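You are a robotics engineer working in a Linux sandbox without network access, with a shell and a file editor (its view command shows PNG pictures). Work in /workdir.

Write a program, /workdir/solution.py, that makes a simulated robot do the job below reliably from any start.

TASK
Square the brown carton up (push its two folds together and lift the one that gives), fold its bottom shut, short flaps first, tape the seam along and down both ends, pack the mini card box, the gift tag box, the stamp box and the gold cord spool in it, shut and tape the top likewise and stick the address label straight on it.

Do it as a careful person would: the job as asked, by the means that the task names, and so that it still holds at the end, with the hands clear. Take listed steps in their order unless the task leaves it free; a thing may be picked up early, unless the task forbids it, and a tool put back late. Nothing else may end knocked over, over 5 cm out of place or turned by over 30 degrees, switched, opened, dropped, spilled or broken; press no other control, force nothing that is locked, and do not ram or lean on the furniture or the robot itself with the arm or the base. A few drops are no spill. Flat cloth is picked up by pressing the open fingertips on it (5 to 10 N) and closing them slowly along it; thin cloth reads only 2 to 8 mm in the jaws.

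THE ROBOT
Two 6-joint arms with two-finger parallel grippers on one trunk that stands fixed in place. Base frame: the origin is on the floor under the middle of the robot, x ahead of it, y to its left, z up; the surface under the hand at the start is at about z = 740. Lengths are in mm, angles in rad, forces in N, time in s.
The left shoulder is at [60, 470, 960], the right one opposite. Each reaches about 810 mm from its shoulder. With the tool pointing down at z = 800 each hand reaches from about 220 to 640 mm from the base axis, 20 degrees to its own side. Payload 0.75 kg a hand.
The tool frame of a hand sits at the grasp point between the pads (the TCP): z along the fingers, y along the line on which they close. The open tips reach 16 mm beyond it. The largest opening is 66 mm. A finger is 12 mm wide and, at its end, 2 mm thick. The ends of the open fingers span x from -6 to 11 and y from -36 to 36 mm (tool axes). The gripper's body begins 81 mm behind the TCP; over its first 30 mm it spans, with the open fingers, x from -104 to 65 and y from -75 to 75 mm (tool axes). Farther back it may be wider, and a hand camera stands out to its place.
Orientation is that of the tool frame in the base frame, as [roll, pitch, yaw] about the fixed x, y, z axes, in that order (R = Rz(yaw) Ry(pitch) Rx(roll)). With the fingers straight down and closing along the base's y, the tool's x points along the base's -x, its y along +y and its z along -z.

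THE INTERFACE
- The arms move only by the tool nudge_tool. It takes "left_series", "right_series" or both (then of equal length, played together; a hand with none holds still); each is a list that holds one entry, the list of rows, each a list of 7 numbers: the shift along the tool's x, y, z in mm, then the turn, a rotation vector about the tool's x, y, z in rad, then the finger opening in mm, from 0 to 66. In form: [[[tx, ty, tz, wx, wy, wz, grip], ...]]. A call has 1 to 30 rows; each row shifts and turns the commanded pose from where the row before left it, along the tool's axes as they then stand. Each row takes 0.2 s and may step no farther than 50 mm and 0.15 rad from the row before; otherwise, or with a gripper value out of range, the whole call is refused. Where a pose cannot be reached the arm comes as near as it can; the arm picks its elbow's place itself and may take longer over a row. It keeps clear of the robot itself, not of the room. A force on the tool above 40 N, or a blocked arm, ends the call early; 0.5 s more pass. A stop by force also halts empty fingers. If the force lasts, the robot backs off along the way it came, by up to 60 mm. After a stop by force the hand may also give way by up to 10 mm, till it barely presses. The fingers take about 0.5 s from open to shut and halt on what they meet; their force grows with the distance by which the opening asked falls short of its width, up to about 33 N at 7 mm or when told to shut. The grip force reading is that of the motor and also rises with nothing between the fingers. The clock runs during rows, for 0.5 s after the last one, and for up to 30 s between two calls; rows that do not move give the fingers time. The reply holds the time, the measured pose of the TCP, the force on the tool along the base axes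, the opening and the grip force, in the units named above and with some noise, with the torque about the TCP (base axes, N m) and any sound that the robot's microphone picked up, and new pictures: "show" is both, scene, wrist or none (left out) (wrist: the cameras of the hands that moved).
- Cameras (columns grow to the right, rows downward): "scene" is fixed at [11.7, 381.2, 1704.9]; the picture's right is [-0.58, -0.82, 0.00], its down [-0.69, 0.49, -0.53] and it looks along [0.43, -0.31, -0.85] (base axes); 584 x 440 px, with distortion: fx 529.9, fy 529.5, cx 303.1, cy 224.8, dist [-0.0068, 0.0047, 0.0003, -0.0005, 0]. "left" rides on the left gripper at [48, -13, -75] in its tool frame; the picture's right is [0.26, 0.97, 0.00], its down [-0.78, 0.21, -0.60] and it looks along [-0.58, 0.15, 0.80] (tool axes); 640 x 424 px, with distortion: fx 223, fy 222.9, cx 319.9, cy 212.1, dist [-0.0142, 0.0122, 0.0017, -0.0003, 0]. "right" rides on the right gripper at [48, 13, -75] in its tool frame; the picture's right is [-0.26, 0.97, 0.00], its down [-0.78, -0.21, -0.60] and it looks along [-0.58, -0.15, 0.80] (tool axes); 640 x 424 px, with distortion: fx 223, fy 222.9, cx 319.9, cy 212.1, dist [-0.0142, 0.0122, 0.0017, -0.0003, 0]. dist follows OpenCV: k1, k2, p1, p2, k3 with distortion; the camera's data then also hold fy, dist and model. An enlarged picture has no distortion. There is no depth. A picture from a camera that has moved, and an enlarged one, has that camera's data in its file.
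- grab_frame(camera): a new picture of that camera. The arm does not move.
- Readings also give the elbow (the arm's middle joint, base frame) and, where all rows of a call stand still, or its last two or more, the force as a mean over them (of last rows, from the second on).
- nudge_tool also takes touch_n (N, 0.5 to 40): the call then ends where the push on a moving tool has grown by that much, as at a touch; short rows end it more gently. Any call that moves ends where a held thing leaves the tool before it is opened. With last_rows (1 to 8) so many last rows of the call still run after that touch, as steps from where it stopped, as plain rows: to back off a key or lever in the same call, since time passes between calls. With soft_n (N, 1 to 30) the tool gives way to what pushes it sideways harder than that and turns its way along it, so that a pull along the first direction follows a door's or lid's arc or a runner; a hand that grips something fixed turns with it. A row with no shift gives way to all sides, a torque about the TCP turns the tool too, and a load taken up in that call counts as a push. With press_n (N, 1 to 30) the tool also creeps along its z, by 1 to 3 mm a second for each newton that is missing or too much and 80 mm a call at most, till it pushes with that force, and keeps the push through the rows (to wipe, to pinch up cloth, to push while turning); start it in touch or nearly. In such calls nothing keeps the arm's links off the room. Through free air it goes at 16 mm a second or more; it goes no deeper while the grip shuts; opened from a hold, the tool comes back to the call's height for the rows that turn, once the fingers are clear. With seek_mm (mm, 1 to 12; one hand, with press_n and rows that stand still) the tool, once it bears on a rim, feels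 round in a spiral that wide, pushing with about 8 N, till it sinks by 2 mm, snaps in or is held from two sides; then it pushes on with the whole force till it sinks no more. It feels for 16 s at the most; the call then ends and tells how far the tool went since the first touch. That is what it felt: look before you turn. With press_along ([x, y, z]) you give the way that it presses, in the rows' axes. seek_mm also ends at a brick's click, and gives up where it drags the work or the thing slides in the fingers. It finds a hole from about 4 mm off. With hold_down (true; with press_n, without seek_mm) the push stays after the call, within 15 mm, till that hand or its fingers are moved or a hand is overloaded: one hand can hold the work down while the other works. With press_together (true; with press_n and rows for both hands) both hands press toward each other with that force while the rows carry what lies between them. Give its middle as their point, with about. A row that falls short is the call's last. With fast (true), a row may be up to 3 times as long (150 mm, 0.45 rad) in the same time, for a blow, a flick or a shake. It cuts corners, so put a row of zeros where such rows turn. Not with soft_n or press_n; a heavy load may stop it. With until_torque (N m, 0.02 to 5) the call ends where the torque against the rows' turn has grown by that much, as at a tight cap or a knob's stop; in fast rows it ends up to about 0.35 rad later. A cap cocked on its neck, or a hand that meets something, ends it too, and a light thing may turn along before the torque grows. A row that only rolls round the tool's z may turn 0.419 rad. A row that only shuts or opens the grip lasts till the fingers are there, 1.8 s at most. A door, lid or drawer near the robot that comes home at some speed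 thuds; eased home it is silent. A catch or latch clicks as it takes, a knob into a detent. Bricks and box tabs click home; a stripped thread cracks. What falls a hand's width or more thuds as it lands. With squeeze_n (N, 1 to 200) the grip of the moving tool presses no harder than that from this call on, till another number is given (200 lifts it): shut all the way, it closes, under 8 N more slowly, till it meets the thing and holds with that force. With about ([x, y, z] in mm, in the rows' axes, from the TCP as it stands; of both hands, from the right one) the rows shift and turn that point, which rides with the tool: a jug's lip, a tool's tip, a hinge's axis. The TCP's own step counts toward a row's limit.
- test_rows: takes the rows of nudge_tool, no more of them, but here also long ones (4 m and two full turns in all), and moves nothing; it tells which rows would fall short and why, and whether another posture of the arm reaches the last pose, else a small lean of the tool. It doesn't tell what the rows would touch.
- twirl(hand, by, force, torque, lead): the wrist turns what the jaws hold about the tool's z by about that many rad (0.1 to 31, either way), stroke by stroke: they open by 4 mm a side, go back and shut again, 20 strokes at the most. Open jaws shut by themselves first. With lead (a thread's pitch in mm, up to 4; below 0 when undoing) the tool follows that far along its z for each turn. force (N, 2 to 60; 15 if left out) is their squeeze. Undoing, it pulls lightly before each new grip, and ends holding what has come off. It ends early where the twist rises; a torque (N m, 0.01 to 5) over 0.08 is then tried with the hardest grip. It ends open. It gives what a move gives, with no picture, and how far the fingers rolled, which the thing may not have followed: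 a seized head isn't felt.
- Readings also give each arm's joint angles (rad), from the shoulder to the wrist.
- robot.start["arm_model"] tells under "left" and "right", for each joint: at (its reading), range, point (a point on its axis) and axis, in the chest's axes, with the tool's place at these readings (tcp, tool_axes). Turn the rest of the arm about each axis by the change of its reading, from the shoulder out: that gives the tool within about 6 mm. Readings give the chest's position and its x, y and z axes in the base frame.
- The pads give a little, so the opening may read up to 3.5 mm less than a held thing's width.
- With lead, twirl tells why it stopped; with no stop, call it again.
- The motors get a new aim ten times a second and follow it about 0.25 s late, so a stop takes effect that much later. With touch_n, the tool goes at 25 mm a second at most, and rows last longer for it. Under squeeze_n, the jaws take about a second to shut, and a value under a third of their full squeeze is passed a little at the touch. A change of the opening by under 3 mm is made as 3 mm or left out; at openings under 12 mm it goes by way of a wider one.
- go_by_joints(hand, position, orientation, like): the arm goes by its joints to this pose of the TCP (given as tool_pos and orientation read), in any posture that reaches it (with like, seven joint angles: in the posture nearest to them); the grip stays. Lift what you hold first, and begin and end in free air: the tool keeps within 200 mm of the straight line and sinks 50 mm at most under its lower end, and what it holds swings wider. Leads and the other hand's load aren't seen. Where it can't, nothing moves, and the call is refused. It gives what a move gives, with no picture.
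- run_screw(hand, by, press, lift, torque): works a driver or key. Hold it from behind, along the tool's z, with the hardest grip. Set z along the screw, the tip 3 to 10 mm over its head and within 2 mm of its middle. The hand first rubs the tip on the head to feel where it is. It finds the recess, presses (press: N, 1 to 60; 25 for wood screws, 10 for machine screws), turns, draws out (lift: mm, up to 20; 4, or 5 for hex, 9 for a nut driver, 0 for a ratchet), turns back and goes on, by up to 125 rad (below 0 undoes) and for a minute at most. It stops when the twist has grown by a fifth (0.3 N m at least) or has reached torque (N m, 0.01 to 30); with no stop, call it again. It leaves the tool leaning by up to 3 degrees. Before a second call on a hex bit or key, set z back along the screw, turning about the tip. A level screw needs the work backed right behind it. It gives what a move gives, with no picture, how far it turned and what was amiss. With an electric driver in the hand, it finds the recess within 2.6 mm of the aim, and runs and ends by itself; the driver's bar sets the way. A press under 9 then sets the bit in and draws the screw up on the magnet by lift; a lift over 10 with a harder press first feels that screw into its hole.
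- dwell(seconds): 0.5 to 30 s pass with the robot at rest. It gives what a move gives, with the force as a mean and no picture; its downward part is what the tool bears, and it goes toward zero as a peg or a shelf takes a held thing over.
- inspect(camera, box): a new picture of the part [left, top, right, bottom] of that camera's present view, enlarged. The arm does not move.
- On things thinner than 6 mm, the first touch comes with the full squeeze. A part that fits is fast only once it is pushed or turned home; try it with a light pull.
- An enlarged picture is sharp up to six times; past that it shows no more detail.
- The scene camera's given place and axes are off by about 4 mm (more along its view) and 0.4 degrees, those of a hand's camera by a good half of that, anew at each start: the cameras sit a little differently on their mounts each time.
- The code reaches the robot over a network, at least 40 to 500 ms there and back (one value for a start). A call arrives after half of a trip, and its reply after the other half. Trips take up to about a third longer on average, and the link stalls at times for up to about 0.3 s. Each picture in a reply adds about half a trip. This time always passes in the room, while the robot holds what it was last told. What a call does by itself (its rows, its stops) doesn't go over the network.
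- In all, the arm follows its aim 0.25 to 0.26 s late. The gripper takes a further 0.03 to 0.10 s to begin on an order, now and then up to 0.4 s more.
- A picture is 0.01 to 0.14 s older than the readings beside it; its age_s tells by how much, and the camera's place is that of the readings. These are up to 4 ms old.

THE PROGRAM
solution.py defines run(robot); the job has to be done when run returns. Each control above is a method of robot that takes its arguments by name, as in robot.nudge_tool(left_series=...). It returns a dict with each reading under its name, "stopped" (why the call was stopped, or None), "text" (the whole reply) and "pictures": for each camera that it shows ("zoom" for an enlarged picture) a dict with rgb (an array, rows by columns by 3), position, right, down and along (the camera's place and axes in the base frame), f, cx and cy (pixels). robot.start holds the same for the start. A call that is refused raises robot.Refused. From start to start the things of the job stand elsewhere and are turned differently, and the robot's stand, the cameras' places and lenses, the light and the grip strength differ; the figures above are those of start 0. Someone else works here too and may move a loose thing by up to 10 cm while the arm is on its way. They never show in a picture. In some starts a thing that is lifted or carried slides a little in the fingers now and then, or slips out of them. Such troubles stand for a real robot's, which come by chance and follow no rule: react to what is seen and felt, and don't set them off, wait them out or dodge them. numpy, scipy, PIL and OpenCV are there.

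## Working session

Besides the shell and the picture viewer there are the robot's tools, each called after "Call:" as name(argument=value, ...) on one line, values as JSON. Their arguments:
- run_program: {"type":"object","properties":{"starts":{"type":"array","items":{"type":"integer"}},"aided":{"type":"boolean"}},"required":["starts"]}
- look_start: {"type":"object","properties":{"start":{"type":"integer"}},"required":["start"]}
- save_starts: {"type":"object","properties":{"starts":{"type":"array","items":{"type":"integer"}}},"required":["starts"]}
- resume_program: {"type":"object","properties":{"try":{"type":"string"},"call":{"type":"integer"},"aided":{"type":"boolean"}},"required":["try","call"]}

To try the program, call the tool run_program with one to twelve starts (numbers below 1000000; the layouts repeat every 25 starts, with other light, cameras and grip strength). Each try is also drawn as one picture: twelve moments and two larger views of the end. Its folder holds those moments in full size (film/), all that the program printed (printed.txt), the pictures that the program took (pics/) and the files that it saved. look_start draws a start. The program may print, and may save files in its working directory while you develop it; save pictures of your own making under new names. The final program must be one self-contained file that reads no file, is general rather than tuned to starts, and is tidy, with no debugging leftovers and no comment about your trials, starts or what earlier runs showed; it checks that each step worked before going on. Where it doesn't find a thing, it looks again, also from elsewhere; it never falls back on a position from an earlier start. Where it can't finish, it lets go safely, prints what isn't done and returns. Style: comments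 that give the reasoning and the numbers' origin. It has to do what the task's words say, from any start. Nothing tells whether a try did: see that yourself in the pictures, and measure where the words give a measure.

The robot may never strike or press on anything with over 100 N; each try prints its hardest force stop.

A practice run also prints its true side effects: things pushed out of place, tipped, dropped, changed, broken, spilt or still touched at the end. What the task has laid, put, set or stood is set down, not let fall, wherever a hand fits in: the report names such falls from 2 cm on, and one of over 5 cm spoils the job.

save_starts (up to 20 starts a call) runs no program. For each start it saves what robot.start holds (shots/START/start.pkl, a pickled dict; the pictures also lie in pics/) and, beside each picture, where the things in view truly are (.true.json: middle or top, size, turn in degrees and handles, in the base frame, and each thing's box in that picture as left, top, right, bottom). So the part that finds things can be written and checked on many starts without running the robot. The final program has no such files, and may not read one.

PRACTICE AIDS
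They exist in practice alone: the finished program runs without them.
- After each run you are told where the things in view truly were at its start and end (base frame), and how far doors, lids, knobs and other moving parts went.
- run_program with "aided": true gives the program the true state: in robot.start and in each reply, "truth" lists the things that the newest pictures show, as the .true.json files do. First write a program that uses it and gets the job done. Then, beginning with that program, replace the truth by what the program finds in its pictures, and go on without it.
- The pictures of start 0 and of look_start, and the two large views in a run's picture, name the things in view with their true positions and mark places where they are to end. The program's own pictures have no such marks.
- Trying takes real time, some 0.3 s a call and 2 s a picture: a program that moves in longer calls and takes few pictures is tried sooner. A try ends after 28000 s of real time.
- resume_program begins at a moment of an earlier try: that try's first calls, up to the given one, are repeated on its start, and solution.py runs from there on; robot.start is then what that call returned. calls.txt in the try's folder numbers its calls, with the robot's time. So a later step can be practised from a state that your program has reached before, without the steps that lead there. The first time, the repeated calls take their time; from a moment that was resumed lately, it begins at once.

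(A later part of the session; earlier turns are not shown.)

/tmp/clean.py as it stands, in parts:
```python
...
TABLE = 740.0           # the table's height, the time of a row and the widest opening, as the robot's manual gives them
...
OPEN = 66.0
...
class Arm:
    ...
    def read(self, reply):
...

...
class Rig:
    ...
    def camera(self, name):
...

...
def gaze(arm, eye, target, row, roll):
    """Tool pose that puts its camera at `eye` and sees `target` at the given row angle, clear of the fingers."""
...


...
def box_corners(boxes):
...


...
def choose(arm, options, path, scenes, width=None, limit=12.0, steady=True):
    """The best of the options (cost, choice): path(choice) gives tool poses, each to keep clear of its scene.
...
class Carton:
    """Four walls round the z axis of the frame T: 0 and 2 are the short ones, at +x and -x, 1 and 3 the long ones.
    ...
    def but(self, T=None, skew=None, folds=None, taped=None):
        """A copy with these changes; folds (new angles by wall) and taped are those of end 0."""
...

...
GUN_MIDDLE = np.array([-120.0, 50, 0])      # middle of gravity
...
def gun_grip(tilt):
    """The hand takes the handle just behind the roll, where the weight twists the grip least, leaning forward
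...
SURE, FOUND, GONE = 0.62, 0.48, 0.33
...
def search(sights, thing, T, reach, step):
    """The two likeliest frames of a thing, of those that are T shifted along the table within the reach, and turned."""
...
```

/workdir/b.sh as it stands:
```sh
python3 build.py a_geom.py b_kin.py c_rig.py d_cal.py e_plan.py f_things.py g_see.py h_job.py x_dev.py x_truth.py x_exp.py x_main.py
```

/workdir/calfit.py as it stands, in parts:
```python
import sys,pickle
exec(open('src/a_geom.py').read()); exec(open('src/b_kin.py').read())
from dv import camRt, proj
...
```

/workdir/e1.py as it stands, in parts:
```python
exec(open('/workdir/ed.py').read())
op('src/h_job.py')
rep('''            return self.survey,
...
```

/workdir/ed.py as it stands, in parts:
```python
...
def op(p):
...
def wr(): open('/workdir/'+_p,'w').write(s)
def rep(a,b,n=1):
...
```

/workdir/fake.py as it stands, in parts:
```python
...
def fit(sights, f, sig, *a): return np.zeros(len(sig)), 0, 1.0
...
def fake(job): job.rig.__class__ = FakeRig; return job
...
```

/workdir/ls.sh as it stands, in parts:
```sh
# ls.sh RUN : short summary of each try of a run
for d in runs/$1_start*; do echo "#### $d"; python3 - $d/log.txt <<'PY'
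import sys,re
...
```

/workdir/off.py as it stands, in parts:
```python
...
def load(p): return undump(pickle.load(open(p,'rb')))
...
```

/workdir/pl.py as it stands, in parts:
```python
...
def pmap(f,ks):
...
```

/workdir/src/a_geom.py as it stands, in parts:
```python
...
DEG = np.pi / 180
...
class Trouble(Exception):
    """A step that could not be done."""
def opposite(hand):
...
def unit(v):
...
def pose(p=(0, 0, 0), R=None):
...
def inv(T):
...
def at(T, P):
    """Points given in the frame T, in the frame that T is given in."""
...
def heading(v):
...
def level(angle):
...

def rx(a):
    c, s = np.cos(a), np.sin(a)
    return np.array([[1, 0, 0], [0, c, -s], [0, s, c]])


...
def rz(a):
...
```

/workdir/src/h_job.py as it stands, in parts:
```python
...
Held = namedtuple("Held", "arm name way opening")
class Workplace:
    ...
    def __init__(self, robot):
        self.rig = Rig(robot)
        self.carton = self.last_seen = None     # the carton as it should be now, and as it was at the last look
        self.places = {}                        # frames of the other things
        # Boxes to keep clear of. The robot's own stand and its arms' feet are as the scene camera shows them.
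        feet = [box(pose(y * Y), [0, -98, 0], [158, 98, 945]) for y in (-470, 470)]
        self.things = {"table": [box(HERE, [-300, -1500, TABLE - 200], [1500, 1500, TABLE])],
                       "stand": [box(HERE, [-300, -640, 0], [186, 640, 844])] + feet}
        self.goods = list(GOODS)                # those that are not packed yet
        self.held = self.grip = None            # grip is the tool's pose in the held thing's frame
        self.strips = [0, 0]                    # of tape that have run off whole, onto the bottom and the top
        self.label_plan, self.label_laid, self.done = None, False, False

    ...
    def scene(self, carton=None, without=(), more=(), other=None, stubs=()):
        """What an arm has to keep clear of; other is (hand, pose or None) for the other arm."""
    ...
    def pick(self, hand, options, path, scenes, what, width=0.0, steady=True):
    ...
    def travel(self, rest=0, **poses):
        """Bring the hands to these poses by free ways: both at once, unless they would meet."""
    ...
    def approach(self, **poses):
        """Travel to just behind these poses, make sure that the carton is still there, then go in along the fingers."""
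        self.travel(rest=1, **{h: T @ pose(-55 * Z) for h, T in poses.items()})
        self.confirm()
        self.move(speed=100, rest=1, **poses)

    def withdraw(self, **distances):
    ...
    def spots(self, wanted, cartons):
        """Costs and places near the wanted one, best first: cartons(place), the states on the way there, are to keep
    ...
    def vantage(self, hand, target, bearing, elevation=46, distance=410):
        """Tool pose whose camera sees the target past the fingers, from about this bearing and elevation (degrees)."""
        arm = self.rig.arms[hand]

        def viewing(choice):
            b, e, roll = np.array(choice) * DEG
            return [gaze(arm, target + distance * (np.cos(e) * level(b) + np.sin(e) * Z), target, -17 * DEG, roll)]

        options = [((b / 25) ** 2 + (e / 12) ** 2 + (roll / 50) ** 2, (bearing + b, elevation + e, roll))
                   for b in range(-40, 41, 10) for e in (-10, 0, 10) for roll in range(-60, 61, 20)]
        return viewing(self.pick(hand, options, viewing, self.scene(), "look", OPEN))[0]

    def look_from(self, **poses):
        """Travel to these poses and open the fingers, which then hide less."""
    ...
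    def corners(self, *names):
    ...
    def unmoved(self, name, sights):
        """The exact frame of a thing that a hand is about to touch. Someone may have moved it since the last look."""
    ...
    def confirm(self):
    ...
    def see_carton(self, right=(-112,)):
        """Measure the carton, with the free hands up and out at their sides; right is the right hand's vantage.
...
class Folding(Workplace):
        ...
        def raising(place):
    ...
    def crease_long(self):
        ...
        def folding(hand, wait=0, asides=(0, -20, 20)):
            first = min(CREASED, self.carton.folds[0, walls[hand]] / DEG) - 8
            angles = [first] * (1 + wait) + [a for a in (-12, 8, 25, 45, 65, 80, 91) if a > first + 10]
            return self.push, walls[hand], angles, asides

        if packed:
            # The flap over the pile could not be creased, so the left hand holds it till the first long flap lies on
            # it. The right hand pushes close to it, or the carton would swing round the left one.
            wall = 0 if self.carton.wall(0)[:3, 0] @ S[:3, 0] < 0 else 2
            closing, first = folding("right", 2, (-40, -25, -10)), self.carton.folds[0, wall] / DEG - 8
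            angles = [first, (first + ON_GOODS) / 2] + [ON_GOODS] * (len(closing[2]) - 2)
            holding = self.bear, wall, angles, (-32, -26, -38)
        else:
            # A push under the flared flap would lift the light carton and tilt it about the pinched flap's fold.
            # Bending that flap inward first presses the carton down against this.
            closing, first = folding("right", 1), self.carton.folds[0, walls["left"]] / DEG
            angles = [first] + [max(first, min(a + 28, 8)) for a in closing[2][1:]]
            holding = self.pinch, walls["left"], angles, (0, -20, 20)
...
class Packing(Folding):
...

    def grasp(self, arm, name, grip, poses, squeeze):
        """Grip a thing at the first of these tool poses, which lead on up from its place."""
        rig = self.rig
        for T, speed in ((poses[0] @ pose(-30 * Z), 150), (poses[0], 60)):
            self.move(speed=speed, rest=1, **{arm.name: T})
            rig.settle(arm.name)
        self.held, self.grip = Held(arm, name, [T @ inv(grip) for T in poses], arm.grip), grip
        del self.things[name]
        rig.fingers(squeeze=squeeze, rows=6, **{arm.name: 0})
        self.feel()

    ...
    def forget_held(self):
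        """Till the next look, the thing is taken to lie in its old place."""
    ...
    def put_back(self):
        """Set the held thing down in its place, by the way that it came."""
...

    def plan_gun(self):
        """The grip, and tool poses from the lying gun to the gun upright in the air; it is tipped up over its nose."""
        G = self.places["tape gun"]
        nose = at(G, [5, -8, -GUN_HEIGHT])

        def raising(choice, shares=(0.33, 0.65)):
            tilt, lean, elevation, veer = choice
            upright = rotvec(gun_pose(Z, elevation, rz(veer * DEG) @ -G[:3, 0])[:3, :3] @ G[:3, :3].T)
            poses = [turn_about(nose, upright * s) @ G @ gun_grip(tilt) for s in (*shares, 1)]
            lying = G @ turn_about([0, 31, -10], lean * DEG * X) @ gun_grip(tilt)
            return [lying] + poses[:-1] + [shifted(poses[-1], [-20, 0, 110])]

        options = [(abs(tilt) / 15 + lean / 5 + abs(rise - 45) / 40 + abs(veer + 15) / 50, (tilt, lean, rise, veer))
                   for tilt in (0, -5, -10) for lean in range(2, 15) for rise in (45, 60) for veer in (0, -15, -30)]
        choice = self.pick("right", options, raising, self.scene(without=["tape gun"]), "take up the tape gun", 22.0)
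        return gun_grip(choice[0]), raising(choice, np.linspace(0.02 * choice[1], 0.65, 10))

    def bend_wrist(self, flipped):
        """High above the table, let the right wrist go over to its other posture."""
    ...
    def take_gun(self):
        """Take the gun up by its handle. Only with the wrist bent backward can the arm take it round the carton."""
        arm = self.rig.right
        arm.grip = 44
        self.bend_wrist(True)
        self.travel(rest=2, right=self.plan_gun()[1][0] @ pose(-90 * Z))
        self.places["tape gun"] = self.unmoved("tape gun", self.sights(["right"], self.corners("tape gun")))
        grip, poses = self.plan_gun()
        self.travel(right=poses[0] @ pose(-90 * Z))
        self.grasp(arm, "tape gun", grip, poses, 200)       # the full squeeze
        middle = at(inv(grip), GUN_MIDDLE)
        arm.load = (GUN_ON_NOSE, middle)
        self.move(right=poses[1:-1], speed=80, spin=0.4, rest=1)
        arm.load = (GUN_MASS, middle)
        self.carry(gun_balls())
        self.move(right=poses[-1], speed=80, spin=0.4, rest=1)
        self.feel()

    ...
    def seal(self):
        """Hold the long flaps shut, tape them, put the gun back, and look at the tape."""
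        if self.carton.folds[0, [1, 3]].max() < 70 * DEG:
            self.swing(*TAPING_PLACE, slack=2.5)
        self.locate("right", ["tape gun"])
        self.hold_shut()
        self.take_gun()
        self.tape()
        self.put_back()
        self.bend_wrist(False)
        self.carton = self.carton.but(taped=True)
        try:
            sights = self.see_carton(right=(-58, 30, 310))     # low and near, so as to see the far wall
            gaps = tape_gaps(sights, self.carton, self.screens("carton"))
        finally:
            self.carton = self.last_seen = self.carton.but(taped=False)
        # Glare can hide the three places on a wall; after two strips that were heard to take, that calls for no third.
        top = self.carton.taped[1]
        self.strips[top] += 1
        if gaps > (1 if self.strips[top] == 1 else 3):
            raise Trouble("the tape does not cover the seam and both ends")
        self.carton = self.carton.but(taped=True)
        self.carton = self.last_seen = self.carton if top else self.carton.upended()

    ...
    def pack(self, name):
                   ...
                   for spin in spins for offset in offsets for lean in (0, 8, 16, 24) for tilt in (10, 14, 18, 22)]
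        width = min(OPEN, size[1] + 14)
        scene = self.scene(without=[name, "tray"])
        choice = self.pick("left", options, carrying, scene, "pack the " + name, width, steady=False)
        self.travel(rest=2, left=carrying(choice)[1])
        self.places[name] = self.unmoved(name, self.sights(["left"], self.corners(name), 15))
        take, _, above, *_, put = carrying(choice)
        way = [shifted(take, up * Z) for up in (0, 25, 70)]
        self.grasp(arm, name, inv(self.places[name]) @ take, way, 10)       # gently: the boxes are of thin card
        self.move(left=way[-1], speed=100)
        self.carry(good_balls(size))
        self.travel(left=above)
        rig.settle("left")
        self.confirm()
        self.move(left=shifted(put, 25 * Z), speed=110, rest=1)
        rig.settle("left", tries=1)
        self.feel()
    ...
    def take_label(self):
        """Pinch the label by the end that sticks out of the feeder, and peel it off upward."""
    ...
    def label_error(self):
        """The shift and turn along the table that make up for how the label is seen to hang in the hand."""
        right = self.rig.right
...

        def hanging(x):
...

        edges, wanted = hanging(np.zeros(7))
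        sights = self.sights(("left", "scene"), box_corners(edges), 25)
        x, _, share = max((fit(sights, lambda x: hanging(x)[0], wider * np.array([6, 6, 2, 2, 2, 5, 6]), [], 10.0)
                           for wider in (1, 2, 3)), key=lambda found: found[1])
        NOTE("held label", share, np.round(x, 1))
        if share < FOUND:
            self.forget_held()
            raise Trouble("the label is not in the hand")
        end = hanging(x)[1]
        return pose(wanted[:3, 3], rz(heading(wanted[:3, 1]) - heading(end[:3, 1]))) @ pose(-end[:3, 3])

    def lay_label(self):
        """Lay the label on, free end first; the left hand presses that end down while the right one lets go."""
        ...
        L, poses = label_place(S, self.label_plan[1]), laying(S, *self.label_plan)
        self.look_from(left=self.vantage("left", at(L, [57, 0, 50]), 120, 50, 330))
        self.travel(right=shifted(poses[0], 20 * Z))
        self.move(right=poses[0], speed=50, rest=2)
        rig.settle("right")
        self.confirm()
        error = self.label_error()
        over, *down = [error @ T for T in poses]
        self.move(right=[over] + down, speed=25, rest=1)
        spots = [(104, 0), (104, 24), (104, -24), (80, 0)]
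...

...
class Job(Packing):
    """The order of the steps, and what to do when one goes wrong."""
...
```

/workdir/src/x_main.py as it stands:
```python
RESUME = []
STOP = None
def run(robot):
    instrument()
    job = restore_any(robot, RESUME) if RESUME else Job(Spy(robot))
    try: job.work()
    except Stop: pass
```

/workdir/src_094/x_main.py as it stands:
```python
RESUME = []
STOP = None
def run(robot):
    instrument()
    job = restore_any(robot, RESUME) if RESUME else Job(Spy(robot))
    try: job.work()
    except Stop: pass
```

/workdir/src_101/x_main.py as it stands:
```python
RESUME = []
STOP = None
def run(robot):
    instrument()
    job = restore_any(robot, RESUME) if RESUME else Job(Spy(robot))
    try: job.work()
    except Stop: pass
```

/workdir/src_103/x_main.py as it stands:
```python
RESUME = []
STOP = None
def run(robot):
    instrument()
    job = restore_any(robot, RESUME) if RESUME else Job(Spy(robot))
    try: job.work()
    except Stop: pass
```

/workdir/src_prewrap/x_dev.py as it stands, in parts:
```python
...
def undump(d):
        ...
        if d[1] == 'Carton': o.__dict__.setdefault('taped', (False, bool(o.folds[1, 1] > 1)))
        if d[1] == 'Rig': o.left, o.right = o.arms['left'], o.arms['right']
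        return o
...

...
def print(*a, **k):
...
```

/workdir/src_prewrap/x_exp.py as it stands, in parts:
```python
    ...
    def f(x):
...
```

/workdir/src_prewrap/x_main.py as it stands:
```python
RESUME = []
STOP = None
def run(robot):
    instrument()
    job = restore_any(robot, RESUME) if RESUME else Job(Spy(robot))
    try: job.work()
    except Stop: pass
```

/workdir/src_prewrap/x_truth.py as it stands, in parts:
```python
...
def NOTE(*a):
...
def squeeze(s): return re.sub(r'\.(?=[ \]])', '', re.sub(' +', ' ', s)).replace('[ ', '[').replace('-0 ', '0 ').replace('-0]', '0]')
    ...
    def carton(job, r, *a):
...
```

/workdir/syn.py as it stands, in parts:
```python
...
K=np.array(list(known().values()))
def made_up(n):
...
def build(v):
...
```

View /workdir/v/a.png

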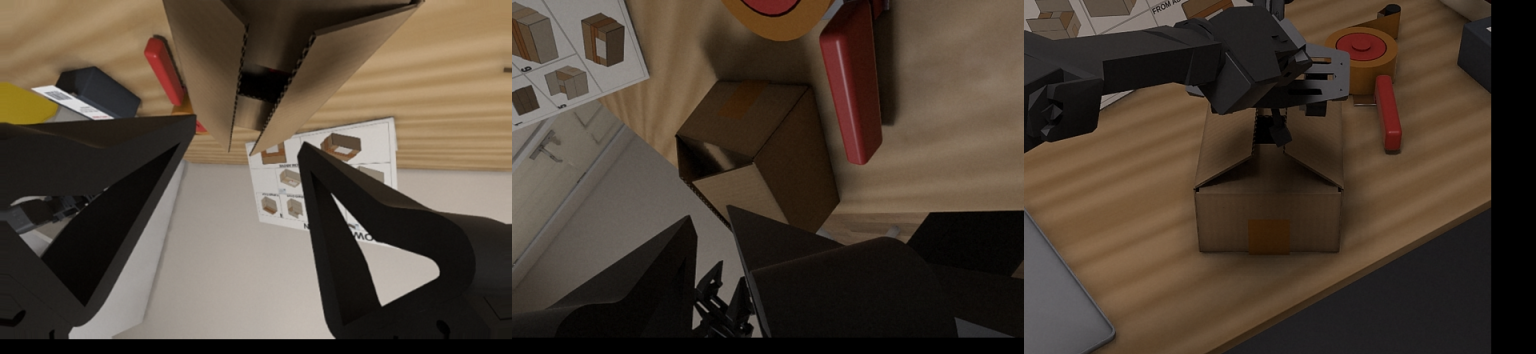

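```bash
cd /workdir; cp -r src src_104; cat > /tmp/e5.py <<'EOF'
exec(open('/workdir/ed.py').read())
op('src/a_geom.py')
rep('''def rx(a):''','''def skyward(bearing, elevation):
    """The direction with this bearing and elevation (degrees)."""
    return np.cos(elevation * DEG) * level(bearing * DEG) + np.sin(elevation * DEG) * Z


def rx(a):''')
wr()
op('src/h_job.py')
rep('''            b, e, roll = np.array(choice) * DEG
            return [gaze(arm, target + distance * (np.cos(e) * level(b) + np.sin(e) * Z), target, -17 * DEG, roll)]
''','''            b, e, roll = choice
            return [gaze(arm, target + distance * skyward(b, e), target, -17 * DEG, roll * DEG)]
''')
rep('''        return viewing(self.pick(hand, options, viewing, self.scene(), "look", OPEN))[0]
''','''        scene = self.scene(other=(opposite(hand), None) if self.held else None)     # a laden hand does not make way
        return viewing(self.pick(hand, options, viewing, scene, "look", OPEN))[0]
''')
rep('''folding("right", 2, (-40, -25, -10))''','''folding("right", 2, (-40, -34, -28))''')
rep('''        self.strips = [0, 0] ''','''        self.gun_home = None                    # where the gun belongs while it is in use
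        self.strips = [0, 0] ''')
rep('''    def plan_gun(self):
        """The grip, and tool poses from the lying gun to the gun upright in the air; it is tipped up over its nose."""
        G = self.places["tape gun"]
''','''    def plan_gun(self, G, tilts=(0, -5, -10)):
        """The grip's tilt, and tool poses that tip the gun, which lies in the frame G, up over its nose and lift it."""
''')
rep('''                   for tilt in (0, -5, -10) for lean in range(2, 15) for rise''','''                   for tilt in tilts for lean in range(2, 15) for rise''')
rep('''        return gun_grip(choice[0]), raising(''','''        return choice[0], raising(''')
rep('''        self.travel(rest=2, right=self.plan_gun()[1][0] @ pose(-90 * Z))
        self.places["tape gun"] = self.unmoved("tape gun", self.sights(["right"], self.corners("tape gun")))
        grip, poses = self.plan_gun()
        self.travel(right=poses[0] @ pose(-90 * Z))
        self.grasp(arm, "tape gun", grip, poses, 200)       # the full squeeze
        middle = at(inv(grip), GUN_MIDDLE)
''','''        self.travel(rest=2, right=self.plan_gun(self.places["tape gun"])[1][0] @ pose(-90 * Z))
        G = self.places["tape gun"] = self.unmoved("tape gun", self.sights(["right"], self.corners("tape gun")))
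        # If the gun slipped out in an earlier attempt, it is still to go back to where it lay before that.
        self.gun_home = G if self.gun_home is None else self.gun_home
        tilt, poses = self.plan_gun(G)
        grip, homeward = gun_grip(tilt), self.plan_gun(self.gun_home, [tilt])[1]
        self.travel(right=poses[0] @ pose(-90 * Z))
        self.grasp(arm, "tape gun", poses[0], grip, homeward, 200)      # the full squeeze
        middle = at(inv(grip), GUN_MIDDLE)
''')
rep('''    def grasp(self, arm, name, grip, poses, squeeze):
        """Grip a thing at the first of these tool poses, which lead on up from its place."""
        rig = self.rig
        for T, speed in ((poses[0] @ pose(-30 * Z), 150), (poses[0], 60)):
''','''    def grasp(self, arm, name, take, grip, way, squeeze):
        """Grip a thing at the tool pose `take`; way has the tool poses that lead up from where it belongs."""
        rig = self.rig
        for T, speed in ((take @ pose(-30 * Z), 150), (take, 60)):
''')
rep('''Held(arm, name, [T @ inv(grip) for T in poses], arm.grip), grip''','''Held(arm, name, [T @ inv(grip) for T in way], arm.grip), grip''')
rep('''        self.grasp(arm, name, inv(self.places[name]) @ take, way, 10)       # gently''','''        self.grasp(arm, name, take, inv(self.places[name]) @ take, way, 10)     # gently''')
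rep('''        self.put_back()
        self.bend_wrist(False)
        self.carton = self.carton.but(taped=True)
''','''        self.put_back()
        self.places["tape gun"], self.gun_home = self.gun_home, None
        self.bend_wrist(False)
        self.carton = self.carton.but(taped=True)
''')
rep('''        sights = self.sights(("left", "scene"), box_corners(edges), 25)
        x, _, share = max((fit(sights, lambda x: hanging(x)[0], wider * np.array([6, 6, 2, 2, 2, 5, 6]), [], 10.0)
                           for wider in (1, 2, 3)), key=lambda found: found[1])
        NOTE("held label", share, np.round(x, 1))
        if share < FOUND:
            self.forget_held()
            raise Trouble("the label is not in the hand")
        end = hanging(x)[1]
        return pose(wanted[:3, 3], rz(heading(wanted[:3, 1]) - heading(end[:3, 1]))) @ pose(-end[:3, 3])
''','''        corners, spread = box_corners(edges), np.array([6, 6, 2, 2, 2, 5, 6])
        # Seen edge on, it cannot be measured, so the left hand looks first from the side that it faces most.
        for place in sorted(((120, 50), (55, 60), (90, 70)), key=lambda place: -skyward(*place) @ F[:3, 2]):
            self.look_from(left=self.vantage("left", corners.mean(0), *place, 330))
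            sights = self.sights(("left", "scene"), corners, 25)
            fits = [fit(sights, lambda x: hanging(x)[0], wider * spread, [], 10.0) for wider in (1, 2, 3)]
            x, _, share = max(fits, key=lambda found: found[1])
            NOTE("held label", share, np.round(x, 1), unit(sights[0].view.eye - F[:3, 3]) @ wanted[:3, 2] if sights else place)
            if share > SURE:
                end = hanging(x)[1]
                return pose(wanted[:3, 3], rz(heading(wanted[:3, 1]) - heading(end[:3, 1]))) @ pose(-end[:3, 3])
        self.forget_held()
        raise Trouble("the label is not in the hand")
''')
rep('''        self.look_from(left=self.vantage("left", at(L, [57, 0, 50]), 120, 50, 330))
''','')
rep('''        self.confirm()
        error = self.label_error()
''','''        error = self.label_error()
        self.confirm()
''')
wr()
EOF
python3 /tmp/e5.py; sh b.sh; cat dall.py; sed -n 30,60p fake.py
```

```text
# dall.py noise seed [layouts]: dry run of whole job on layouts; prints troubles, limits and high costs
exec(open('/workdir/fake.py').read())
import io, contextlib
def one(n):
    NOISE[:] = float(sys.argv[1]), np.random.default_rng(int(sys.argv[2]) + 100 * n)
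    job = fakejob(n); o = '%d:' % n
    if job is None: return o + ' -'
    for k in range(40):
        s = job.next_step(); f = io.StringIO(); t0 = time.process_time()
        try:
            with contextlib.redirect_stdout(f): s[0](*s[1:])
        except Trouble as t: return o + ' TROUBLE %s %s %s' % (s[0].__name__, t, cstr(job.carton))
        L = f.getvalue().split('\n'); c = [(float(m[2]), m[1]) for l in L if (m := re.match(r' +((?:pick|pack|label|square|slide|plan \[.*,).*?) (\d+\.\d\d) ', l))]
        if c and max(c)[0] > 4 and s[0].__name__ != 'flare': o += ' %s(%s %.1f)' % (s[0].__name__, max(c)[1][:22], max(c)[0])
        if time.process_time() - t0 > 12: o += ' %s(%.0fs)' % (s[0].__name__, time.process_time() - t0)
        for l in L:
            if '!!' in l: o += '\n   ' + squeeze(l)
        if job.done: return o + ' ok %d steps %d rows' % (k + 1, job.rig.rows)
    return o + ' LOOP ' + s[0].__name__
for r in pmap(one, [int(a) for a in sys.argv[3:]] or range(25)): print(r)
    p = a.split(':'); return fake(load('runs/%s/ck_%03d.pkl' % (p[0].replace('_', '_start'), int(p[1])))['job'])
def fakejob(n):
    start = pickle.load(open('/workdir/shots/%d/start.pkl' % n, 'rb'))
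    class R: pass
    r = R(); r.start = start; job = fake(Job(r)); T = {}
    for f in glob.glob('/workdir/shots/%d/pics/000_*.true.json' % n):
        for t in json.load(open(f))['things']: T[t['name']] = t
    if 'brown carton' not in T or 'goods tray' not in T: return None
    c = T['brown carton']
    T.setdefault('red tape gun', dict(centre=[c['centre'][0] + 15, c['centre'][1] - 365, 0], yaw=0))
    T.setdefault('address label', dict(centre=[400, c['centre'][1] - 560, 815], yaw=-90))
    tr = true_frame('tray', T)
    for k, n in enumerate(GOODS): T.setdefault(n, dict(centre=at(tr, [[0, 88, 0], [0, 0, 0], [-40, -88, 0], [50, -88, 0]][k]), yaw=T['goods tray']['yaw']))
    for n in ['tray', 'tape gun', 'label feeder'] + list(GOODS):
        job.places[n] = true_frame(n, T); job.things[n] = placed(job.places[n], THINGS[n].bulk)
    job.carton = job.last_seen = lying_carton(pose([*c['centre'][:2], TABLE], rz(c['yaw'] * DEG)), FLAT)
    job.things['leaflet'] = [box(pose([max(770, c['centre'][0] + 340), 0, 873], axes([-0.9, 0, 0.42], y=Z)), [-300, -150, -5], [300, 150, 5])]
    corner = [job.corners("label feeder")[:, 0].max() + 15, job.corners("tape gun")[:, 1].min() - 15, TABLE]
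    job.things["rest"] = [box(pose(corner), [0, 0, 0], [400, -400, 110])]
    return job
```

```bash
cd /workdir; cat > /tmp/e6.py <<'EOF'
exec(open('/workdir/ed.py').read())
op('src/h_job.py')
rep('''        G = self.places["tape gun"] = self.unmoved(''','''        G = self.unmoved(''')
rep('''        self.gun_home = G if self.gun_home''','''        self.places["tape gun"] = self.gun_home = G if self.gun_home''')
rep('''        self.places["tape gun"], self.gun_home = self.gun_home, None
''','''        self.gun_home = None
''')
rep('''unit(sights[0].view.eye - F[:3, 3]) @ wanted[:3, 2] if sights else place)''','''unit(self.rig.camera("left")[:3, 3] - F[:3, 3]) @ wanted[:3, 2])''')
wr()
op('src/x_dev.py')
rep('''        if d[1] == 'Rig':''','''        if d[1] == 'Job': o.__dict__.setdefault('strips', [0, 0]); o.__dict__.setdefault('gun_home', None)
        if d[1] == 'Rig':''')
wr()
EOF
python3 /tmp/e6.py; sh b.sh; cat > /tmp/q.py <<'EOF'
exec(open('/workdir/fake.py').read())
import io,contextlib
def one(d):
    L=open(d+'/log.txt').read(); m=re.search(r'== (\d+) take_label',L)
    if not m: return ''
    job=fake(load('%s/ck_%03d.pkl'%(d,int(m[1])))['job']); f=io.StringIO(); n=[0]
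    def fit_(s,fn,sig,*a): n[0]+=1; return np.zeros(len(sig)),0,float(n[0]>6)
    globals()['fit']=fit_
    try:
        with contextlib.redirect_stdout(f): job.take_label(); job.lay_label()
    except Trouble as t: print('TROUBLE',t,file=f)
    return d[5:]+squeeze(' '.join(re.sub(r'\[0. 0[^]]*\]|pick|held label [01].00','',l) for l in f.getvalue().split('\n') if re.search('take the|look left|held|!!|TROUBLE',l)))
for r in pmap(one,sorted(glob.glob('runs/10[134]_*'))): print(r)
EOF
time python3 /tmp/q.py | sed 's/look left//g; s/take the label right//' | cut -c1-250
```

```text
101_start201  3.25 (15,46,60,1)  2.85 (85,50,40) 0.13  2.67 (100,60,60) 0.16  0.07 (120,50,0) -0.14
101_start203  2.13 (15,30,-45,1)  0.05 (120,50,0) 0.96  1.62 (100,60,40) 0.90  1.97 (75,50,20) 0.73
101_start205  2.71 (30,30,-45,1)  0.05 (120,50,0) 0.97  1.52 (90,60,40) 0.86  1.59 (75,50,20) 0.74
101_start206  2.33 (22,30,-45,1)  0.05 (120,50,0) 0.96  1.50 (90,60,40) 0.85  1.58 (75,50,20) 0.73
101_start207  2.09 (15,30,-45,1)  0.05 (120,50,0) 0.97  1.41 (90,60,40) 0.86  1.52 (75,50,20) 0.74
101_start221  4.83 (46,46,60,1)  2.86 (75,50,60) 0.21  4.16 (120,60,-60) 0.05  0.06 (120,50,0) -0.14
103_start215  3.07 (30,30,-30,-1)  0.04 (120,50,0) 0.96  0.91 (100,60,0) 0.90  1.32 (75,60,40) 0.78
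103_start216  2.22 (15,30,45,1)  2.53 (75,50,40) 0.41  2.45 (100,60,60) 0.39  0.07 (120,50,0) 0.11
103_start217  2.23 (15,30,45,1)  2.12 (75,50,40) 0.40  2.16 (90,60,60) 0.44  0.07 (120,50,0) 0.11
103_start218  2.45 (22,30,-45,1)  0.05 (120,50,0) 0.96  1.43 (90,60,40) 0.85  1.52 (75,50,20) 0.73
103_start219  2.70 (30,30,-45,-1)  0.05 (120,50,0) 0.97  1.60 (100,60,40) 0.90  1.90 (75,50,20) 0.74
103_start222  2.09 (15,30,-45,1)  0.05 (120,50,0) 0.97  1.48 (90,60,40) 0.86  1.56 (75,50,20) 0.74
103_start223  2.27 (15,30,45,1)  2.35 (75,50,40) 0.40  2.31 (90,60,60) 0.43  0.07 (120,50,0) 0.11
103_start225  3.22 (38,30,-45,-1)  0.05 (120,50,0) 0.97  1.41 (90,60,40) 0.86  1.52 (75,50,20) 0.74
104_start226  3.25 (15,46,60,1)  2.62 (75,50,40) 0.21  2.43 (100,60,60) 0.14  0.07 (120,50,0) -0.14
104_start228  2.13 (15,30,-45,1)  0.05 (120,50,0) 0.97  1.60 (100,60,40) 0.90  1.85 (75,50,20) 0.74
104_start229  3.79 (38,38,-52,1)  0.04 (120,50,0) 0.96  0.91 (100,60,0) 0.87  0.93 (65,60,40) 0.66
104_start231  2.34 (22,30,-45,1)  0.05 (120,50,0) 0.97  0.87 (90,60,0) 0.86  0.84 (65,60,40) 0.72
104_start234  2.71 (30,30,-45,-1)  0.05 (120,50,0) 0.96  1.41 (90,60,40) 0.85  1.52 (75,50,20) 0.73
104_start235  2.28 (15,30,45,1)  2.79 (75,50,40) 0.40  2.52 (100,60,60) 0.38  0.07 (120,50,0) 0.10
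104_start238  3.11 (30,30,-30,-1)  0.04 (120,50,0) 0.97  0.91 (100,60,0) 0.90  1.21 (65,60,40) 0.72
104_start239  3.23 (15,46,60,1)  2.85 (85,50,40) 0.13  3.24 (100,60,60) 0.16  0.07 (120,50,0) -0.13
real	0m20.317s
user	0m32.468s
sys	0m5.563s
```

```bash
cd /workdir; cat > /tmp/q.py <<'EOF'
import sys; sys.argv=['x','a','b','c']
exec(open('/workdir/syn.py').read())
def one(n):
    if n<len(K): v=K[n]; job=build(v)
    else: v,job=made_up(n)
    job.carton=Carton(pose([420,-10,TABLE+54],rz(-35*DEG)),np.pi/2,np.full((2,4),np.pi/2),(True,True))
    op=job.carton.but(folds={1:-23*DEG,3:-23*DEG})
    p=job.spots((420,-10),lambda p:[op.but(T=pose([*p,TABLE+54],rz(a*DEG))) for a in (-35,-60)])[0][1]
    job.carton=job.carton.but(T=pose([*p,TABLE+54],rz(-35*DEG))); out=[]
    def pick(hand,options,path,scenes,what,width=0.0,steady=True):
        if 'label' not in what: return Job.pick(job,hand,options,path,scenes,what,width,steady)
        for s in (-1,1): out.append(choose(job.rig.arms[hand],[o for o in options if o[1][2]*s>0],path,scenes,width,steady=steady))
        raise Trouble
    try:
        with contextlib.redirect_stdout(io.StringIO()): job.see_carton(); job.pick=pick; job.take_label()
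    except Trouble: pass
    return n,np.round(v[3]),p,[(round(float(c),1),ch) for c,ch in out]
R=pmap(one,range(120))
print(len(K)); 
for r in sorted(R,key=lambda r:-r[3][0][0])[:22]: print(*r)
print(Counter(r[3][0][1] for r in R))
EOF
time python3 /tmp/q.py | cut -c1-900
```

```text
25
4 [ 331. -429.  -70.] (420, 0) [(12.0, None), (3.3, (15, 46, 60, 1))]
35 [ 351. -515.  -68.] (420, -10) [(12.0, None), (2.2, (15, 30, 45, 1))]
54 [ 352. -472.  -62.] (420, -10) [(12.0, None), (2.3, (15, 30, 45, 1))]
60 [ 322. -542.  -74.] (420, -10) [(12.0, None), (2.9, (22, 38, 52, 1))]
73 [ 341. -493.  -67.] (420, -10) [(12.0, None), (2.5, (22, 30, 45, 1))]
76 [ 333. -475.  -62.] (420, -10) [(12.0, None), (2.5, (22, 30, 45, 1))]
95 [ 320. -545.  -79.] (420, -20) [(12.0, None), (3.4, (22, 46, 60, 1))]
108 [ 334. -529.  -72.] (420, -10) [(12.0, None), (2.7, (15, 38, 52, 1))]
57 [ 362. -433.  -73.] (420, -10) [(8.4, (46, 30, -60, -1)), (2.8, (15, 38, 52, 1))]
51 [ 411. -483.  -61.] (420, -10) [(6.7, (46, 30, -60, -1)), (2.2, (15, 30, 45, 1))]
119 [ 329. -476. -100.] (420, -10) [(6.6, (38, 30, -52, -1)), (12.0, None)]
48 [ 339. -468.  -88.] (420, -10) [(6.4, (46, 46, -72, 1)), (4.8, (46, 46, 60, 1))]
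103 [ 358. -469.  -82.] (420, -10) [(6.4, (46, 30, -60, 1)), (3.2, (15, 46, 60, 1))]
75 [ 371. -506.  -83.] (420, -10) [(5.7, (46, 30, -52, -1)), (2.8, (15, 38, 52, 1))]
92 [ 371. -470.  -82.] (420, -10) [(5.7, (46, 38, -66, 1)), (3.2, (15, 46, 60, 1))]
5 [ 381. -545.  -81.] (420, -10) [(5.6, (30, 38, -72, 1)), (2.3, (15, 30, 45, 1))]
46 [ 340. -487.  -92.] (420, -10) [(5.5, (46, 46, -66, 1)), (4.9, (38, 46, 66, 1))]
62 [ 358. -532.  -88.] (420, -10) [(5.5, (38, 30, -66, 1)), (3.0, (22, 38, 52, 1))]
11 [ 347. -482.  -93.] (420, -10) [(5.2, (38, 38, -66, 1)), (4.9, (38, 46, 66, 1))]
102 [ 328. -406. -110.] (420, 30) [(5.2, (46, 30, -52, 1)), (12.0, None)]
117 [ 356. -429.  -93.] (420, -10) [(5.2, (46, 30, -52, 1)), (4.7, (46, 38, 52, 1))]
2 [ 335. -395.  -92.] (420, -10) [(5.1, (46, 38, -60, 1)), (6.5, (46, 46, 72, 1))]
Counter({(38, 30, -45, -1): 28, (30, 30, -45, 1): 13, (30, 30, -45, -1): 10, None: 8, (15, 30, -45, 1): 7, (22, 30, -45, 1): 7, (30, 38, -52, 1): 5, (38, 30, -52, 1): 4, (38, 30, -30, -1): 4, (38, 38, -52, 1): 3, (38, 46, -66, 1): 2, (30, 46, -60, 1): 2, (22, 38, -52, 1): 2, (46, 30, -60, -1): 2, (46, 30, -52, -1): 2, (46, 30, -52, 1): 2, (46, 38, -60, 1): 1, (30, 38, -72, 1): 1, (38, 38, -66, 1): 1, (30, 30, -30, -1): 1, (46, 38, -52, -1): 1, (38, 38, -52, -1): 1, (46, 30, -45, -1): 1, (46, 46, -66, 1): 1, (46, 46, -72, 1): 1, (15, 38, -52, 1): 1, (38, 30, -66, 1): 1, (22, 30, -52, 1): 1, (22, 30, -30, -1): 1, (46, 38, -66, 1): 1, (38, 46, -60, 1): 1, (15, 30, -30, -1): 1, (46, 30, -60, 1): 1, (22, 30, -45, -1): 1, (38, 30, -52, -1): 1})
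real	0m27.607s
user	0m52.923s
sys	0m0.461s
```

```bash
cd /workdir; cat > /tmp/e6.py <<'EOF'
exec(open('/workdir/ed.py').read())
op('src/h_job.py')
rep('''        # Seen edge on, it cannot be measured, so the left hand looks first from the side that it faces most.
        for place in sorted(((120, 50), (55, 60), (90, 70)), key=lambda place: -skyward(*place) @ F[:3, 2]):
            self.look_from(left=self.vantage("left", corners.mean(0), *place, 330))
''','''        # Edge on, it cannot be measured, so the left hand looks first from where it sees most of its face or its back.
        places = (120, 50, 330), (115, 12, 270), (80, 45, 300)
        for place in sorted(places, key=lambda place: -abs(skyward(*place[:2]) @ wanted[:3, 2])):
            self.look_from(left=self.vantage("left", corners.mean(0), *place))
''')
wr()
EOF
python3 /tmp/e6.py; sh b.sh; cat > /tmp/q.py <<'EOF'
exec(open('/workdir/fake.py').read())
import io,contextlib
def one(d):
    L=open(d+'/log.txt').read(); m=re.search(r'== (\d+) take_label',L)
    if not m: return ''
    job=fake(load('%s/ck_%03d.pkl'%(d,int(m[1])))['job']); f=io.StringIO(); n=[0]
    def fit_(s,fn,sig,*a): n[0]+=1; return np.zeros(len(sig)),0,float(n[0]>6)
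    globals()['fit']=fit_
    try:
        with contextlib.redirect_stdout(f): job.take_label(); job.lay_label()
    except Trouble as t: print('TROUBLE',t,file=f)
    return d[5:]+' '+m[1]+squeeze(' '.join(re.sub(r'\[0. 0[^]]*\]|pick|held label [01].00','',l) for l in f.getvalue().split('\n') if re.search('take the|look left|held|!!|TROUBLE',l)))
for r in pmap(one,sorted(glob.glob('runs/10[134]_*'))): print(r)
EOF
time python3 /tmp/q.py | sed 's/look left//g; s/take the label right//' | grep -v ',-45,' | cut -c1-250
```

```text
101_start201 674  3.25 (15,46,60,1)  0.14 (115,12,0) -0.71  0.17 (120,50,0) -0.14  0.21 (90,45,0) 0.01
101_start221 659  4.83 (46,46,60,1)  0.16 (115,12,0) -0.71  0.18 (120,50,0) -0.14  0.37 (90,45,20) -0.00
103_start215 660  3.07 (30,30,-30,-1)  0.04 (120,50,0) 0.96  0.16 (115,12,0) 0.72  0.15 (80,45,0) 0.74
103_start216 664  2.22 (15,30,45,1)  0.18 (115,12,0) -0.55  0.31 (80,45,20) 0.30  0.07 (120,50,0) 0.11
103_start217 673  2.23 (15,30,45,1)  0.13 (115,12,0) -0.56  0.30 (80,45,20) 0.30  0.07 (120,50,0) 0.11
103_start223 668  2.27 (15,30,45,1)  0.14 (115,12,0) -0.56  0.31 (80,45,20) 0.30  0.07 (120,50,0) 0.11
104_start226 662  3.25 (15,46,60,1)  0.15 (115,12,0) -0.72  0.17 (120,50,0) -0.14  0.21 (90,45,0) -0.00
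104_start229 678  3.79 (38,38,-52,1)  0.04 (120,50,0) 0.96  0.16 (115,12,0) 0.77  0.14 (80,45,0) 0.72
104_start235 671  2.28 (15,30,45,1)  0.16 (115,12,0) -0.57  0.31 (80,45,20) 0.29  0.07 (120,50,0) 0.10
104_start238 664  3.11 (30,30,-30,-1)  0.04 (120,50,0) 0.97  0.16 (115,12,0) 0.72  0.15 (80,45,0) 0.75
104_start239 696  3.23 (15,46,60,1)  0.15 (115,12,0) -0.69  0.18 (120,50,0) -0.13  0.23 (90,45,0) 0.02
real	0m19.906s
user	0m32.044s
sys	0m5.827s
```

```bash
cd /workdir; sed -i 's/places = (120, 50, 330), (115, 12, 270), (80, 45, 300)/places = (120, 50, 330), (115, 12, 270), (95, 12, 330)/' src/h_job.py; sed -i "s/^RESUME = .*/RESUME = [('104_start226', 662), ('104_start235', 671), ('104_start234', 607)]/" src/x_main.py; sh b.sh; grep '^== .* seal' runs/104_start234/log.txt; python3 /tmp/q.py | sed 's/look left//g; s/take the label right//' | grep -v ',-45,' | cut -c1-250 | head -5
```

```text
== 232 seal 
== 604 seal 
== 649 seal 
== 745 seal 
101_start201 674  3.25 (15,46,60,1)  0.14 (115,12,0) -0.71  0.06 (95,12,0) -0.48  0.14 (120,50,0) -0.14
101_start221 659  4.83 (46,46,60,1)  0.16 (115,12,0) -0.71  0.05 (95,12,0) -0.49  0.14 (120,50,0) -0.14
103_start215 660  3.07 (30,30,-30,-1)  0.04 (120,50,0) 0.96  0.16 (115,12,0) 0.72  0.06 (95,12,0) 0.60
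103_start216 664  2.22 (15,30,45,1)  0.18 (115,12,0) -0.55  0.06 (95,12,0) -0.35  0.14 (120,50,0) 0.11
103_start217 673  2.23 (15,30,45,1)  0.13 (115,12,0) -0.56  0.06 (95,12,0) -0.36  0.14 (120,50,0) 0.11
```

```bash
cd /workdir; sed -i "s/234', 607/234', 604/" src/x_main.py; sh b.sh
```

```text
(no output)
```

Call:
resume_program(try="104_start226", call=662, aided=true)

```text
start 226: the program ran to its end; ended at 1288 s after 53 calls; force stops 0; side effects: none; picture: runs/105_start226/film.png
truly, at the start (base frame, mm): brown carton middle [378.0, 127.0, 742.0], turned -97.0 degrees; mini card box middle [526.0, 371.0, 761.0], turned -96.0 degrees; brown carton inside top [334.0, 132.0, 823.0], turned -97.0 degrees; gift tag box middle [436.0, 378.0, 758.0], turned -101.0 degrees; stamp box middle [355.0, 438.0, 759.0], turned -94.0 degrees; gold cord spool middle [342.0, 344.0, 761.0], turned 82.0 degrees; address label middle [331.0, -429.0, 815.0], turned -70.0 degrees; brown carton back bottom flap middle [267.0, -20.0, 751.0], turned to 0.0 degrees (shut 90.0, open 0.0); brown carton back wall middle [358.0, -32.0, 751.0], turned to 178.0 degrees (shut 90.0, open 0.0); brown carton right bottom flap middle [267.0, -51.0, 745.0], turned to -0.0 degrees (shut 90.0, open 0.0); goods tray middle [437.0, 383.0, 745.0], turned -98.0 degrees; brown carton front bottom flap middle [287.0, 138.0, 742.0], turned to 0.0 degrees (shut 90.0, open 0.0); brown carton left bottom flap middle [295.0, 168.0, 748.0], turned to 0.0 degrees (shut 90.0, open 0.0); brown carton back top flap middle [448.0, -44.0, 751.0], turned to 0.0 degrees (shut 90.0, open 0.0); brown carton left wall middle [382.0, 157.0, 748.0], turned to 2.0 degrees (shut 90.0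, open 0.0); brown carton front top flap middle [469.0, 115.0, 742.0], turned to 0.0 degrees (shut 90.0, open 0.0)
truly, at the end (base frame, mm): brown carton middle [467.0, 72.0, 792.0], turned -36.0 degrees; mini card box middle [416.0, 54.0, 764.0], turned -36.0 degrees; brown carton inside top [419.0, 6.0, 748.0], turned -36.0 degrees; gift tag box middle [368.0, -5.0, 761.0], turned -37.0 degrees; stamp box middle [415.0, 54.0, 796.0], turned -37.0 degrees; gold cord spool middle [371.0, -9.0, 792.0], turned 121.0 degrees; address label middle [385.0, 1.0, 845.0], turned -119.0 degrees; brown carton left top flap middle [365.0, 47.0, 839.0], turned to 89.9 degrees (shut 90.0, open 0.0); brown carton back top flap middle [400.0, -31.0, 843.0], turned to 90.2 degrees (shut 90.0, open 0.0); brown carton front top flap middle [443.0, 39.0, 843.0], turned to 90.2 degrees (shut 90.0, open 0.0); brown carton right top flap middle [478.0, -40.0, 839.0], turned to 89.9 degrees (shut 90.0, open 0.0); brown carton left wall middle [331.0, 70.0, 792.0], turned to 87.6 degrees (shut 90.0, open 0.0); brown carton back wall middle [376.0, -64.0, 792.0], turned to 92.4 degrees (shut 90.0, open 0.0); red tape gun middle [429.0, -223.0, 769.0], turned 2.0 degrees; brown carton right wall middle [511.0, -63.0, 792.0], turned to 87.6 degrees (shut 90.0, open 0.0); brown carton left bottom flap middle [365.0, 47.0, 745.0], turned to 89.7 degrees (shut 90.0, open 0.0)
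truly, parts that move: brown carton back bottom flap turns from 90 (shut) to 0 (open) degrees: 0 at the start, -37.1 to 90.4 on the way, 90 at the end; brown carton back wall turns from 90 (shut) to 0 (open) degrees: 178 at the start, 45 to 178 on the way, 92.4 at the end; brown carton right bottom flap turns from 90 (shut) to 0 (open) degrees: -0 at the start, -0.1 to 154.1 on the way, 89.7 at the end; brown carton front bottom flap turns from 90 (shut) to 0 (open) degrees: 0 at the start, -48.3 to 90.4 on the way, 90 at the end; brown carton left bottom flap turns from 90 (shut) to 0 (open) degrees: 0 at the start, 0 to 152 on the way, 89.7 at the end; brown carton back top flap turns from 90 (shut) to 0 (open) degrees: 0 at the start, -48.3 to 90.3 on the way, 90.2 at the end; brown carton left wall turns from 90 (shut) to 0 (open) degrees: 2 at the start, 2 to 135 on the way, 87.6 at the end; brown carton front top flap turns from 90 (shut) to 0 (open) degrees: 0 at the start, -37.2 to 90.3 on the way, 90.2 at the end
The carton is packed, taped and labelled; the label is 6.9 degrees off the seam.
```

Call:
resume_program(try="104_start234", call=604, aided=true)

```text
start 234: the program ran to its end; ended at 1553 s after 229 calls; force stops 0; side effects: swap cord was dropped, not set down; gold cord spool was let fall 5 cm into its place; picture: runs/106_start234/film.png
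truly, at the start (base frame, mm): brown carton middle [444.0, 69.0, 742.0], turned -78.0 degrees; mini card box middle [534.0, 369.0, 761.0], turned -85.0 degrees; brown carton inside top [400.0, 60.0, 823.0], turned -78.0 degrees; gift tag box middle [445.0, 358.0, 758.0], turned -90.0 degrees; stamp box middle [354.0, 401.0, 759.0], turned -83.0 degrees; gold cord spool middle [360.0, 306.0, 761.0], turned 93.0 degrees; address label middle [401.0, -443.0, 815.0], turned -98.0 degrees; label feeder middle [427.0, -446.0, 777.0], turned -98.0 degrees; goods tray middle [445.0, 363.0, 745.0], turned -87.0 degrees; red t-shirt middle [638.0, -618.0, 779.0], its own corners (two of the hem, then the upper outer ends) [[624.0, -585.0, 746.0], [610.0, -608.0, 746.0], [655.0, -693.0, 745.0], [571.0, -519.0, 745.0]], the middle of its top edge [669.0, -566.0, 745.0], 20% lying open; shirt basket middle [633.0, -618.0, 765.0], turned -90.0 degrees; brown carton left wall middle [438.0, 99.0, 748.0], turned to 2.0 degrees (shut 90.0, open 0.0); brown carton left bottom flap middle [352.0, 81.0, 748.0], turned to 0.0 degrees (shut 90.0, open 0.0); brown carton left top flap middle [523.0, 117.0, 748.0], turned to 0.0 degrees (shut 90.0, open 0.0); brown carton front bottom flap middle [354.0, 51.0, 742.0], turned to 0.0 degrees (shut 90.0, open 0.0); brown carton front top flap middle [533.0, 88.0, 742.0], turned to 0.0 degrees (shut 90.0, open 0.0)
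truly, at the end (base frame, mm): brown carton middle [461.0, 61.0, 792.0], turned -37.0 degrees; gold cord spool middle [382.0, 314.0, 767.0], turned 108.0 degrees; address label middle [391.0, -36.0, 845.0], turned 54.0 degrees; brown carton left top flap middle [359.0, 37.0, 839.0], turned to 90.0 degrees (shut 90.0, open 0.0); brown carton back top flap middle [393.0, -42.0, 843.0], turned to 90.3 degrees (shut 90.0, open 0.0); brown carton front top flap middle [437.0, 28.0, 843.0], turned to 90.2 degrees (shut 90.0, open 0.0); brown carton left wall middle [325.0, 60.0, 792.0], turned to 87.6 degrees (shut 90.0, open 0.0); brown carton right top flap middle [472.0, -50.0, 837.0], turned to 92.5 degrees (shut 90.0, open 0.0); brown carton back wall middle [369.0, -74.0, 792.0], turned to 92.4 degrees (shut 90.0, open 0.0); brown carton right wall middle [505.0, -73.0, 792.0], turned to 87.6 degrees (shut 90.0, open 0.0); red tape gun middle [485.0, -261.0, 769.0], turned -5.0 degrees; goods tray middle [445.0, 363.0, 745.0], turned -87.0 degrees; label feeder middle [427.0, -446.0, 777.0], turned -98.0 degrees
truly, parts that move: brown carton left wall turns from 90 (shut) to 0 (open) degrees: 2 at the start, 2 to 135 on the way, 87.6 at the end; brown carton left bottom flap turns from 90 (shut) to 0 (open) degrees: 0 at the start, 0 to 151.8 on the way, 89.7 at the end; brown carton left top flap turns from 90 (shut) to 0 (open) degrees: 0 at the start, 0 to 109.7 on the way, 90 at the end; brown carton front bottom flap turns from 90 (shut) to 0 (open) degrees: 0 at the start, -48.8 to 90.3 on the way, 90 at the end; brown carton front top flap turns from 90 (shut) to 0 (open) degrees: 0 at the start, -37.6 to 90.3 on the way, 90.2 at the end; brown carton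 back bottom flap turns from 90 (shut) to 0 (open) degrees: 0 at the start, -37 to 90.4 on the way, 90 at the end; brown carton back wall turns from 90 (shut) to 0 (open) degrees: 178 at the start, 45 to 178 on the way, 92.4 at the end; brown carton back top flap turns from 90 (shut) to 0 (open) degrees: 0 at the start, -48.3 to 90.4 on the way, 90.3 at the end
Trouble: a move did not run through.
Trouble: a move did not run through.
The carton is packed, taped and labelled; the label is 0.8 degrees off the seam.
```

```bash
cd /workdir; grep 'located.*gold' runs/104_start234/log.txt | cut -c1-200 | tail -2; ls runs/106_start234/pics | wc -l;  ls runs/106_start234/pics | head -4; ls runs/106_start234/film; grep -v 'pick look\|  fit \|#0' runs/106_start234/log.txt | grep 'Trouble\|stopped in\|located\|^==\|held label' | sed 's/  */ /g' | cut -c1-150; echo; cat runs/105_start226/log.txt | sed 's/  */ /g' | cut -c1-150; ls runs/105_start226
```

```text
located [469] gold [363 306] 94 e[3 0 0]
located [503] gold [303 279] 94 e[-1 -1 0]
146
653_zoom.json
653_zoom.png
656_zoom.json
656_zoom.png
00_0s.png
01_33s.png
02_133s.png
03_193s.png
04_274s.png
05_391s.png
06_542s.png
07_746s.png
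08_1022s.png
09_1196s.png
10_1398s.png
11_1553s.png
== 604 seal 
located [608] tape [619 -323] -5 e[4 1 2]
 [call 634] stopped in row 8 (right hand): the held thing left the tool; the commanded pose is now the measured one
A move ended early: stopped in row 8 (right hand): the held thing left the tool; the commanded pose is now the measured one.
Trouble: a move did not run through.
== 649 seal 
located [653] tape [614 -335] -15 e[4 2 2]
 [call 676] stopped in row 17 (right hand): the held thing left the tool; the commanded pose is now the measured one
A move ended early: stopped in row 17 (right hand): the held thing left the tool; the commanded pose is now the measured one.
Trouble: a move did not run through.
== 690 seal 
located [694] tape [603 -363] -35 e[5 1 2]
== 785 take_label 
located [789] label [349 -436] -7 e[4 -1 0]
== 798 lay_label 
 held label 0.97 [-6.1 2.4 3.1 0.3 -2.4 -0.7 -0.5] 0.96
== 816 press_label 

== 662 take_label 
 pick look right 0.16 (-165,62,0)
located [666] label [275 -451] 20 e[-2 -2 -1]
 pick take the label right 3.36 (30,38,52,1)
 unmoved label feeder 0.62 [-0. -1. 0.] 0.11
== 674 lay_label 
 pick look left 0.15 (115,12,0)
 held label 0.61 [25.2 -2. 3.8 2.5 0.4 -5.8 -8.3] -0.64
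 pick look left 0.06 (95,12,0)
 held label 0.62 [ 28.2 -12.3 4.5 1.3 0.5 -7.5 -6. ] -0.42
 unmoved carton 0.80 [-1. -0. -0.] 0.25
 pick press the label left 1.30 z[ 0.07 -0.49 -0.87] y[-0.2 0.84 -0.5 ]
== 697 press_label 
 pick look left 0.11 (112,46,0)
 pick look right 0.16 (-112,46,0)
 fit 397.56 0.77
carton [703] K[421 1 791] hd -37 up[0 0 57] skew 92 F0[90,90,90,90] err 4
 label at [-28.31 -23.04 -0.23] 7.04
 pick look left 0.11 (112,46,0)
 pick look right 0.00 (-112,46,0)
 fit 402.92 0.78
carton [715] K[421 1 791] hd -37 up[0 0 57] skew 92 F0[90,90,90,90] err 4
 label at [-28.22 -23.51 0.03] 6.94
The carton is packed, taped and labelled; the label is 6.9 degrees off the seam.
calls.txt
ck_662.pkl
ck_674.pkl
ck_697.pkl
film
film.png
log.txt
pics
printed.txt
see_666.pkl
see_671.pkl
see_683.pkl
see_687.pkl
see_690.pkl
see_703.pkl
see_715.pkl
solution.py
```

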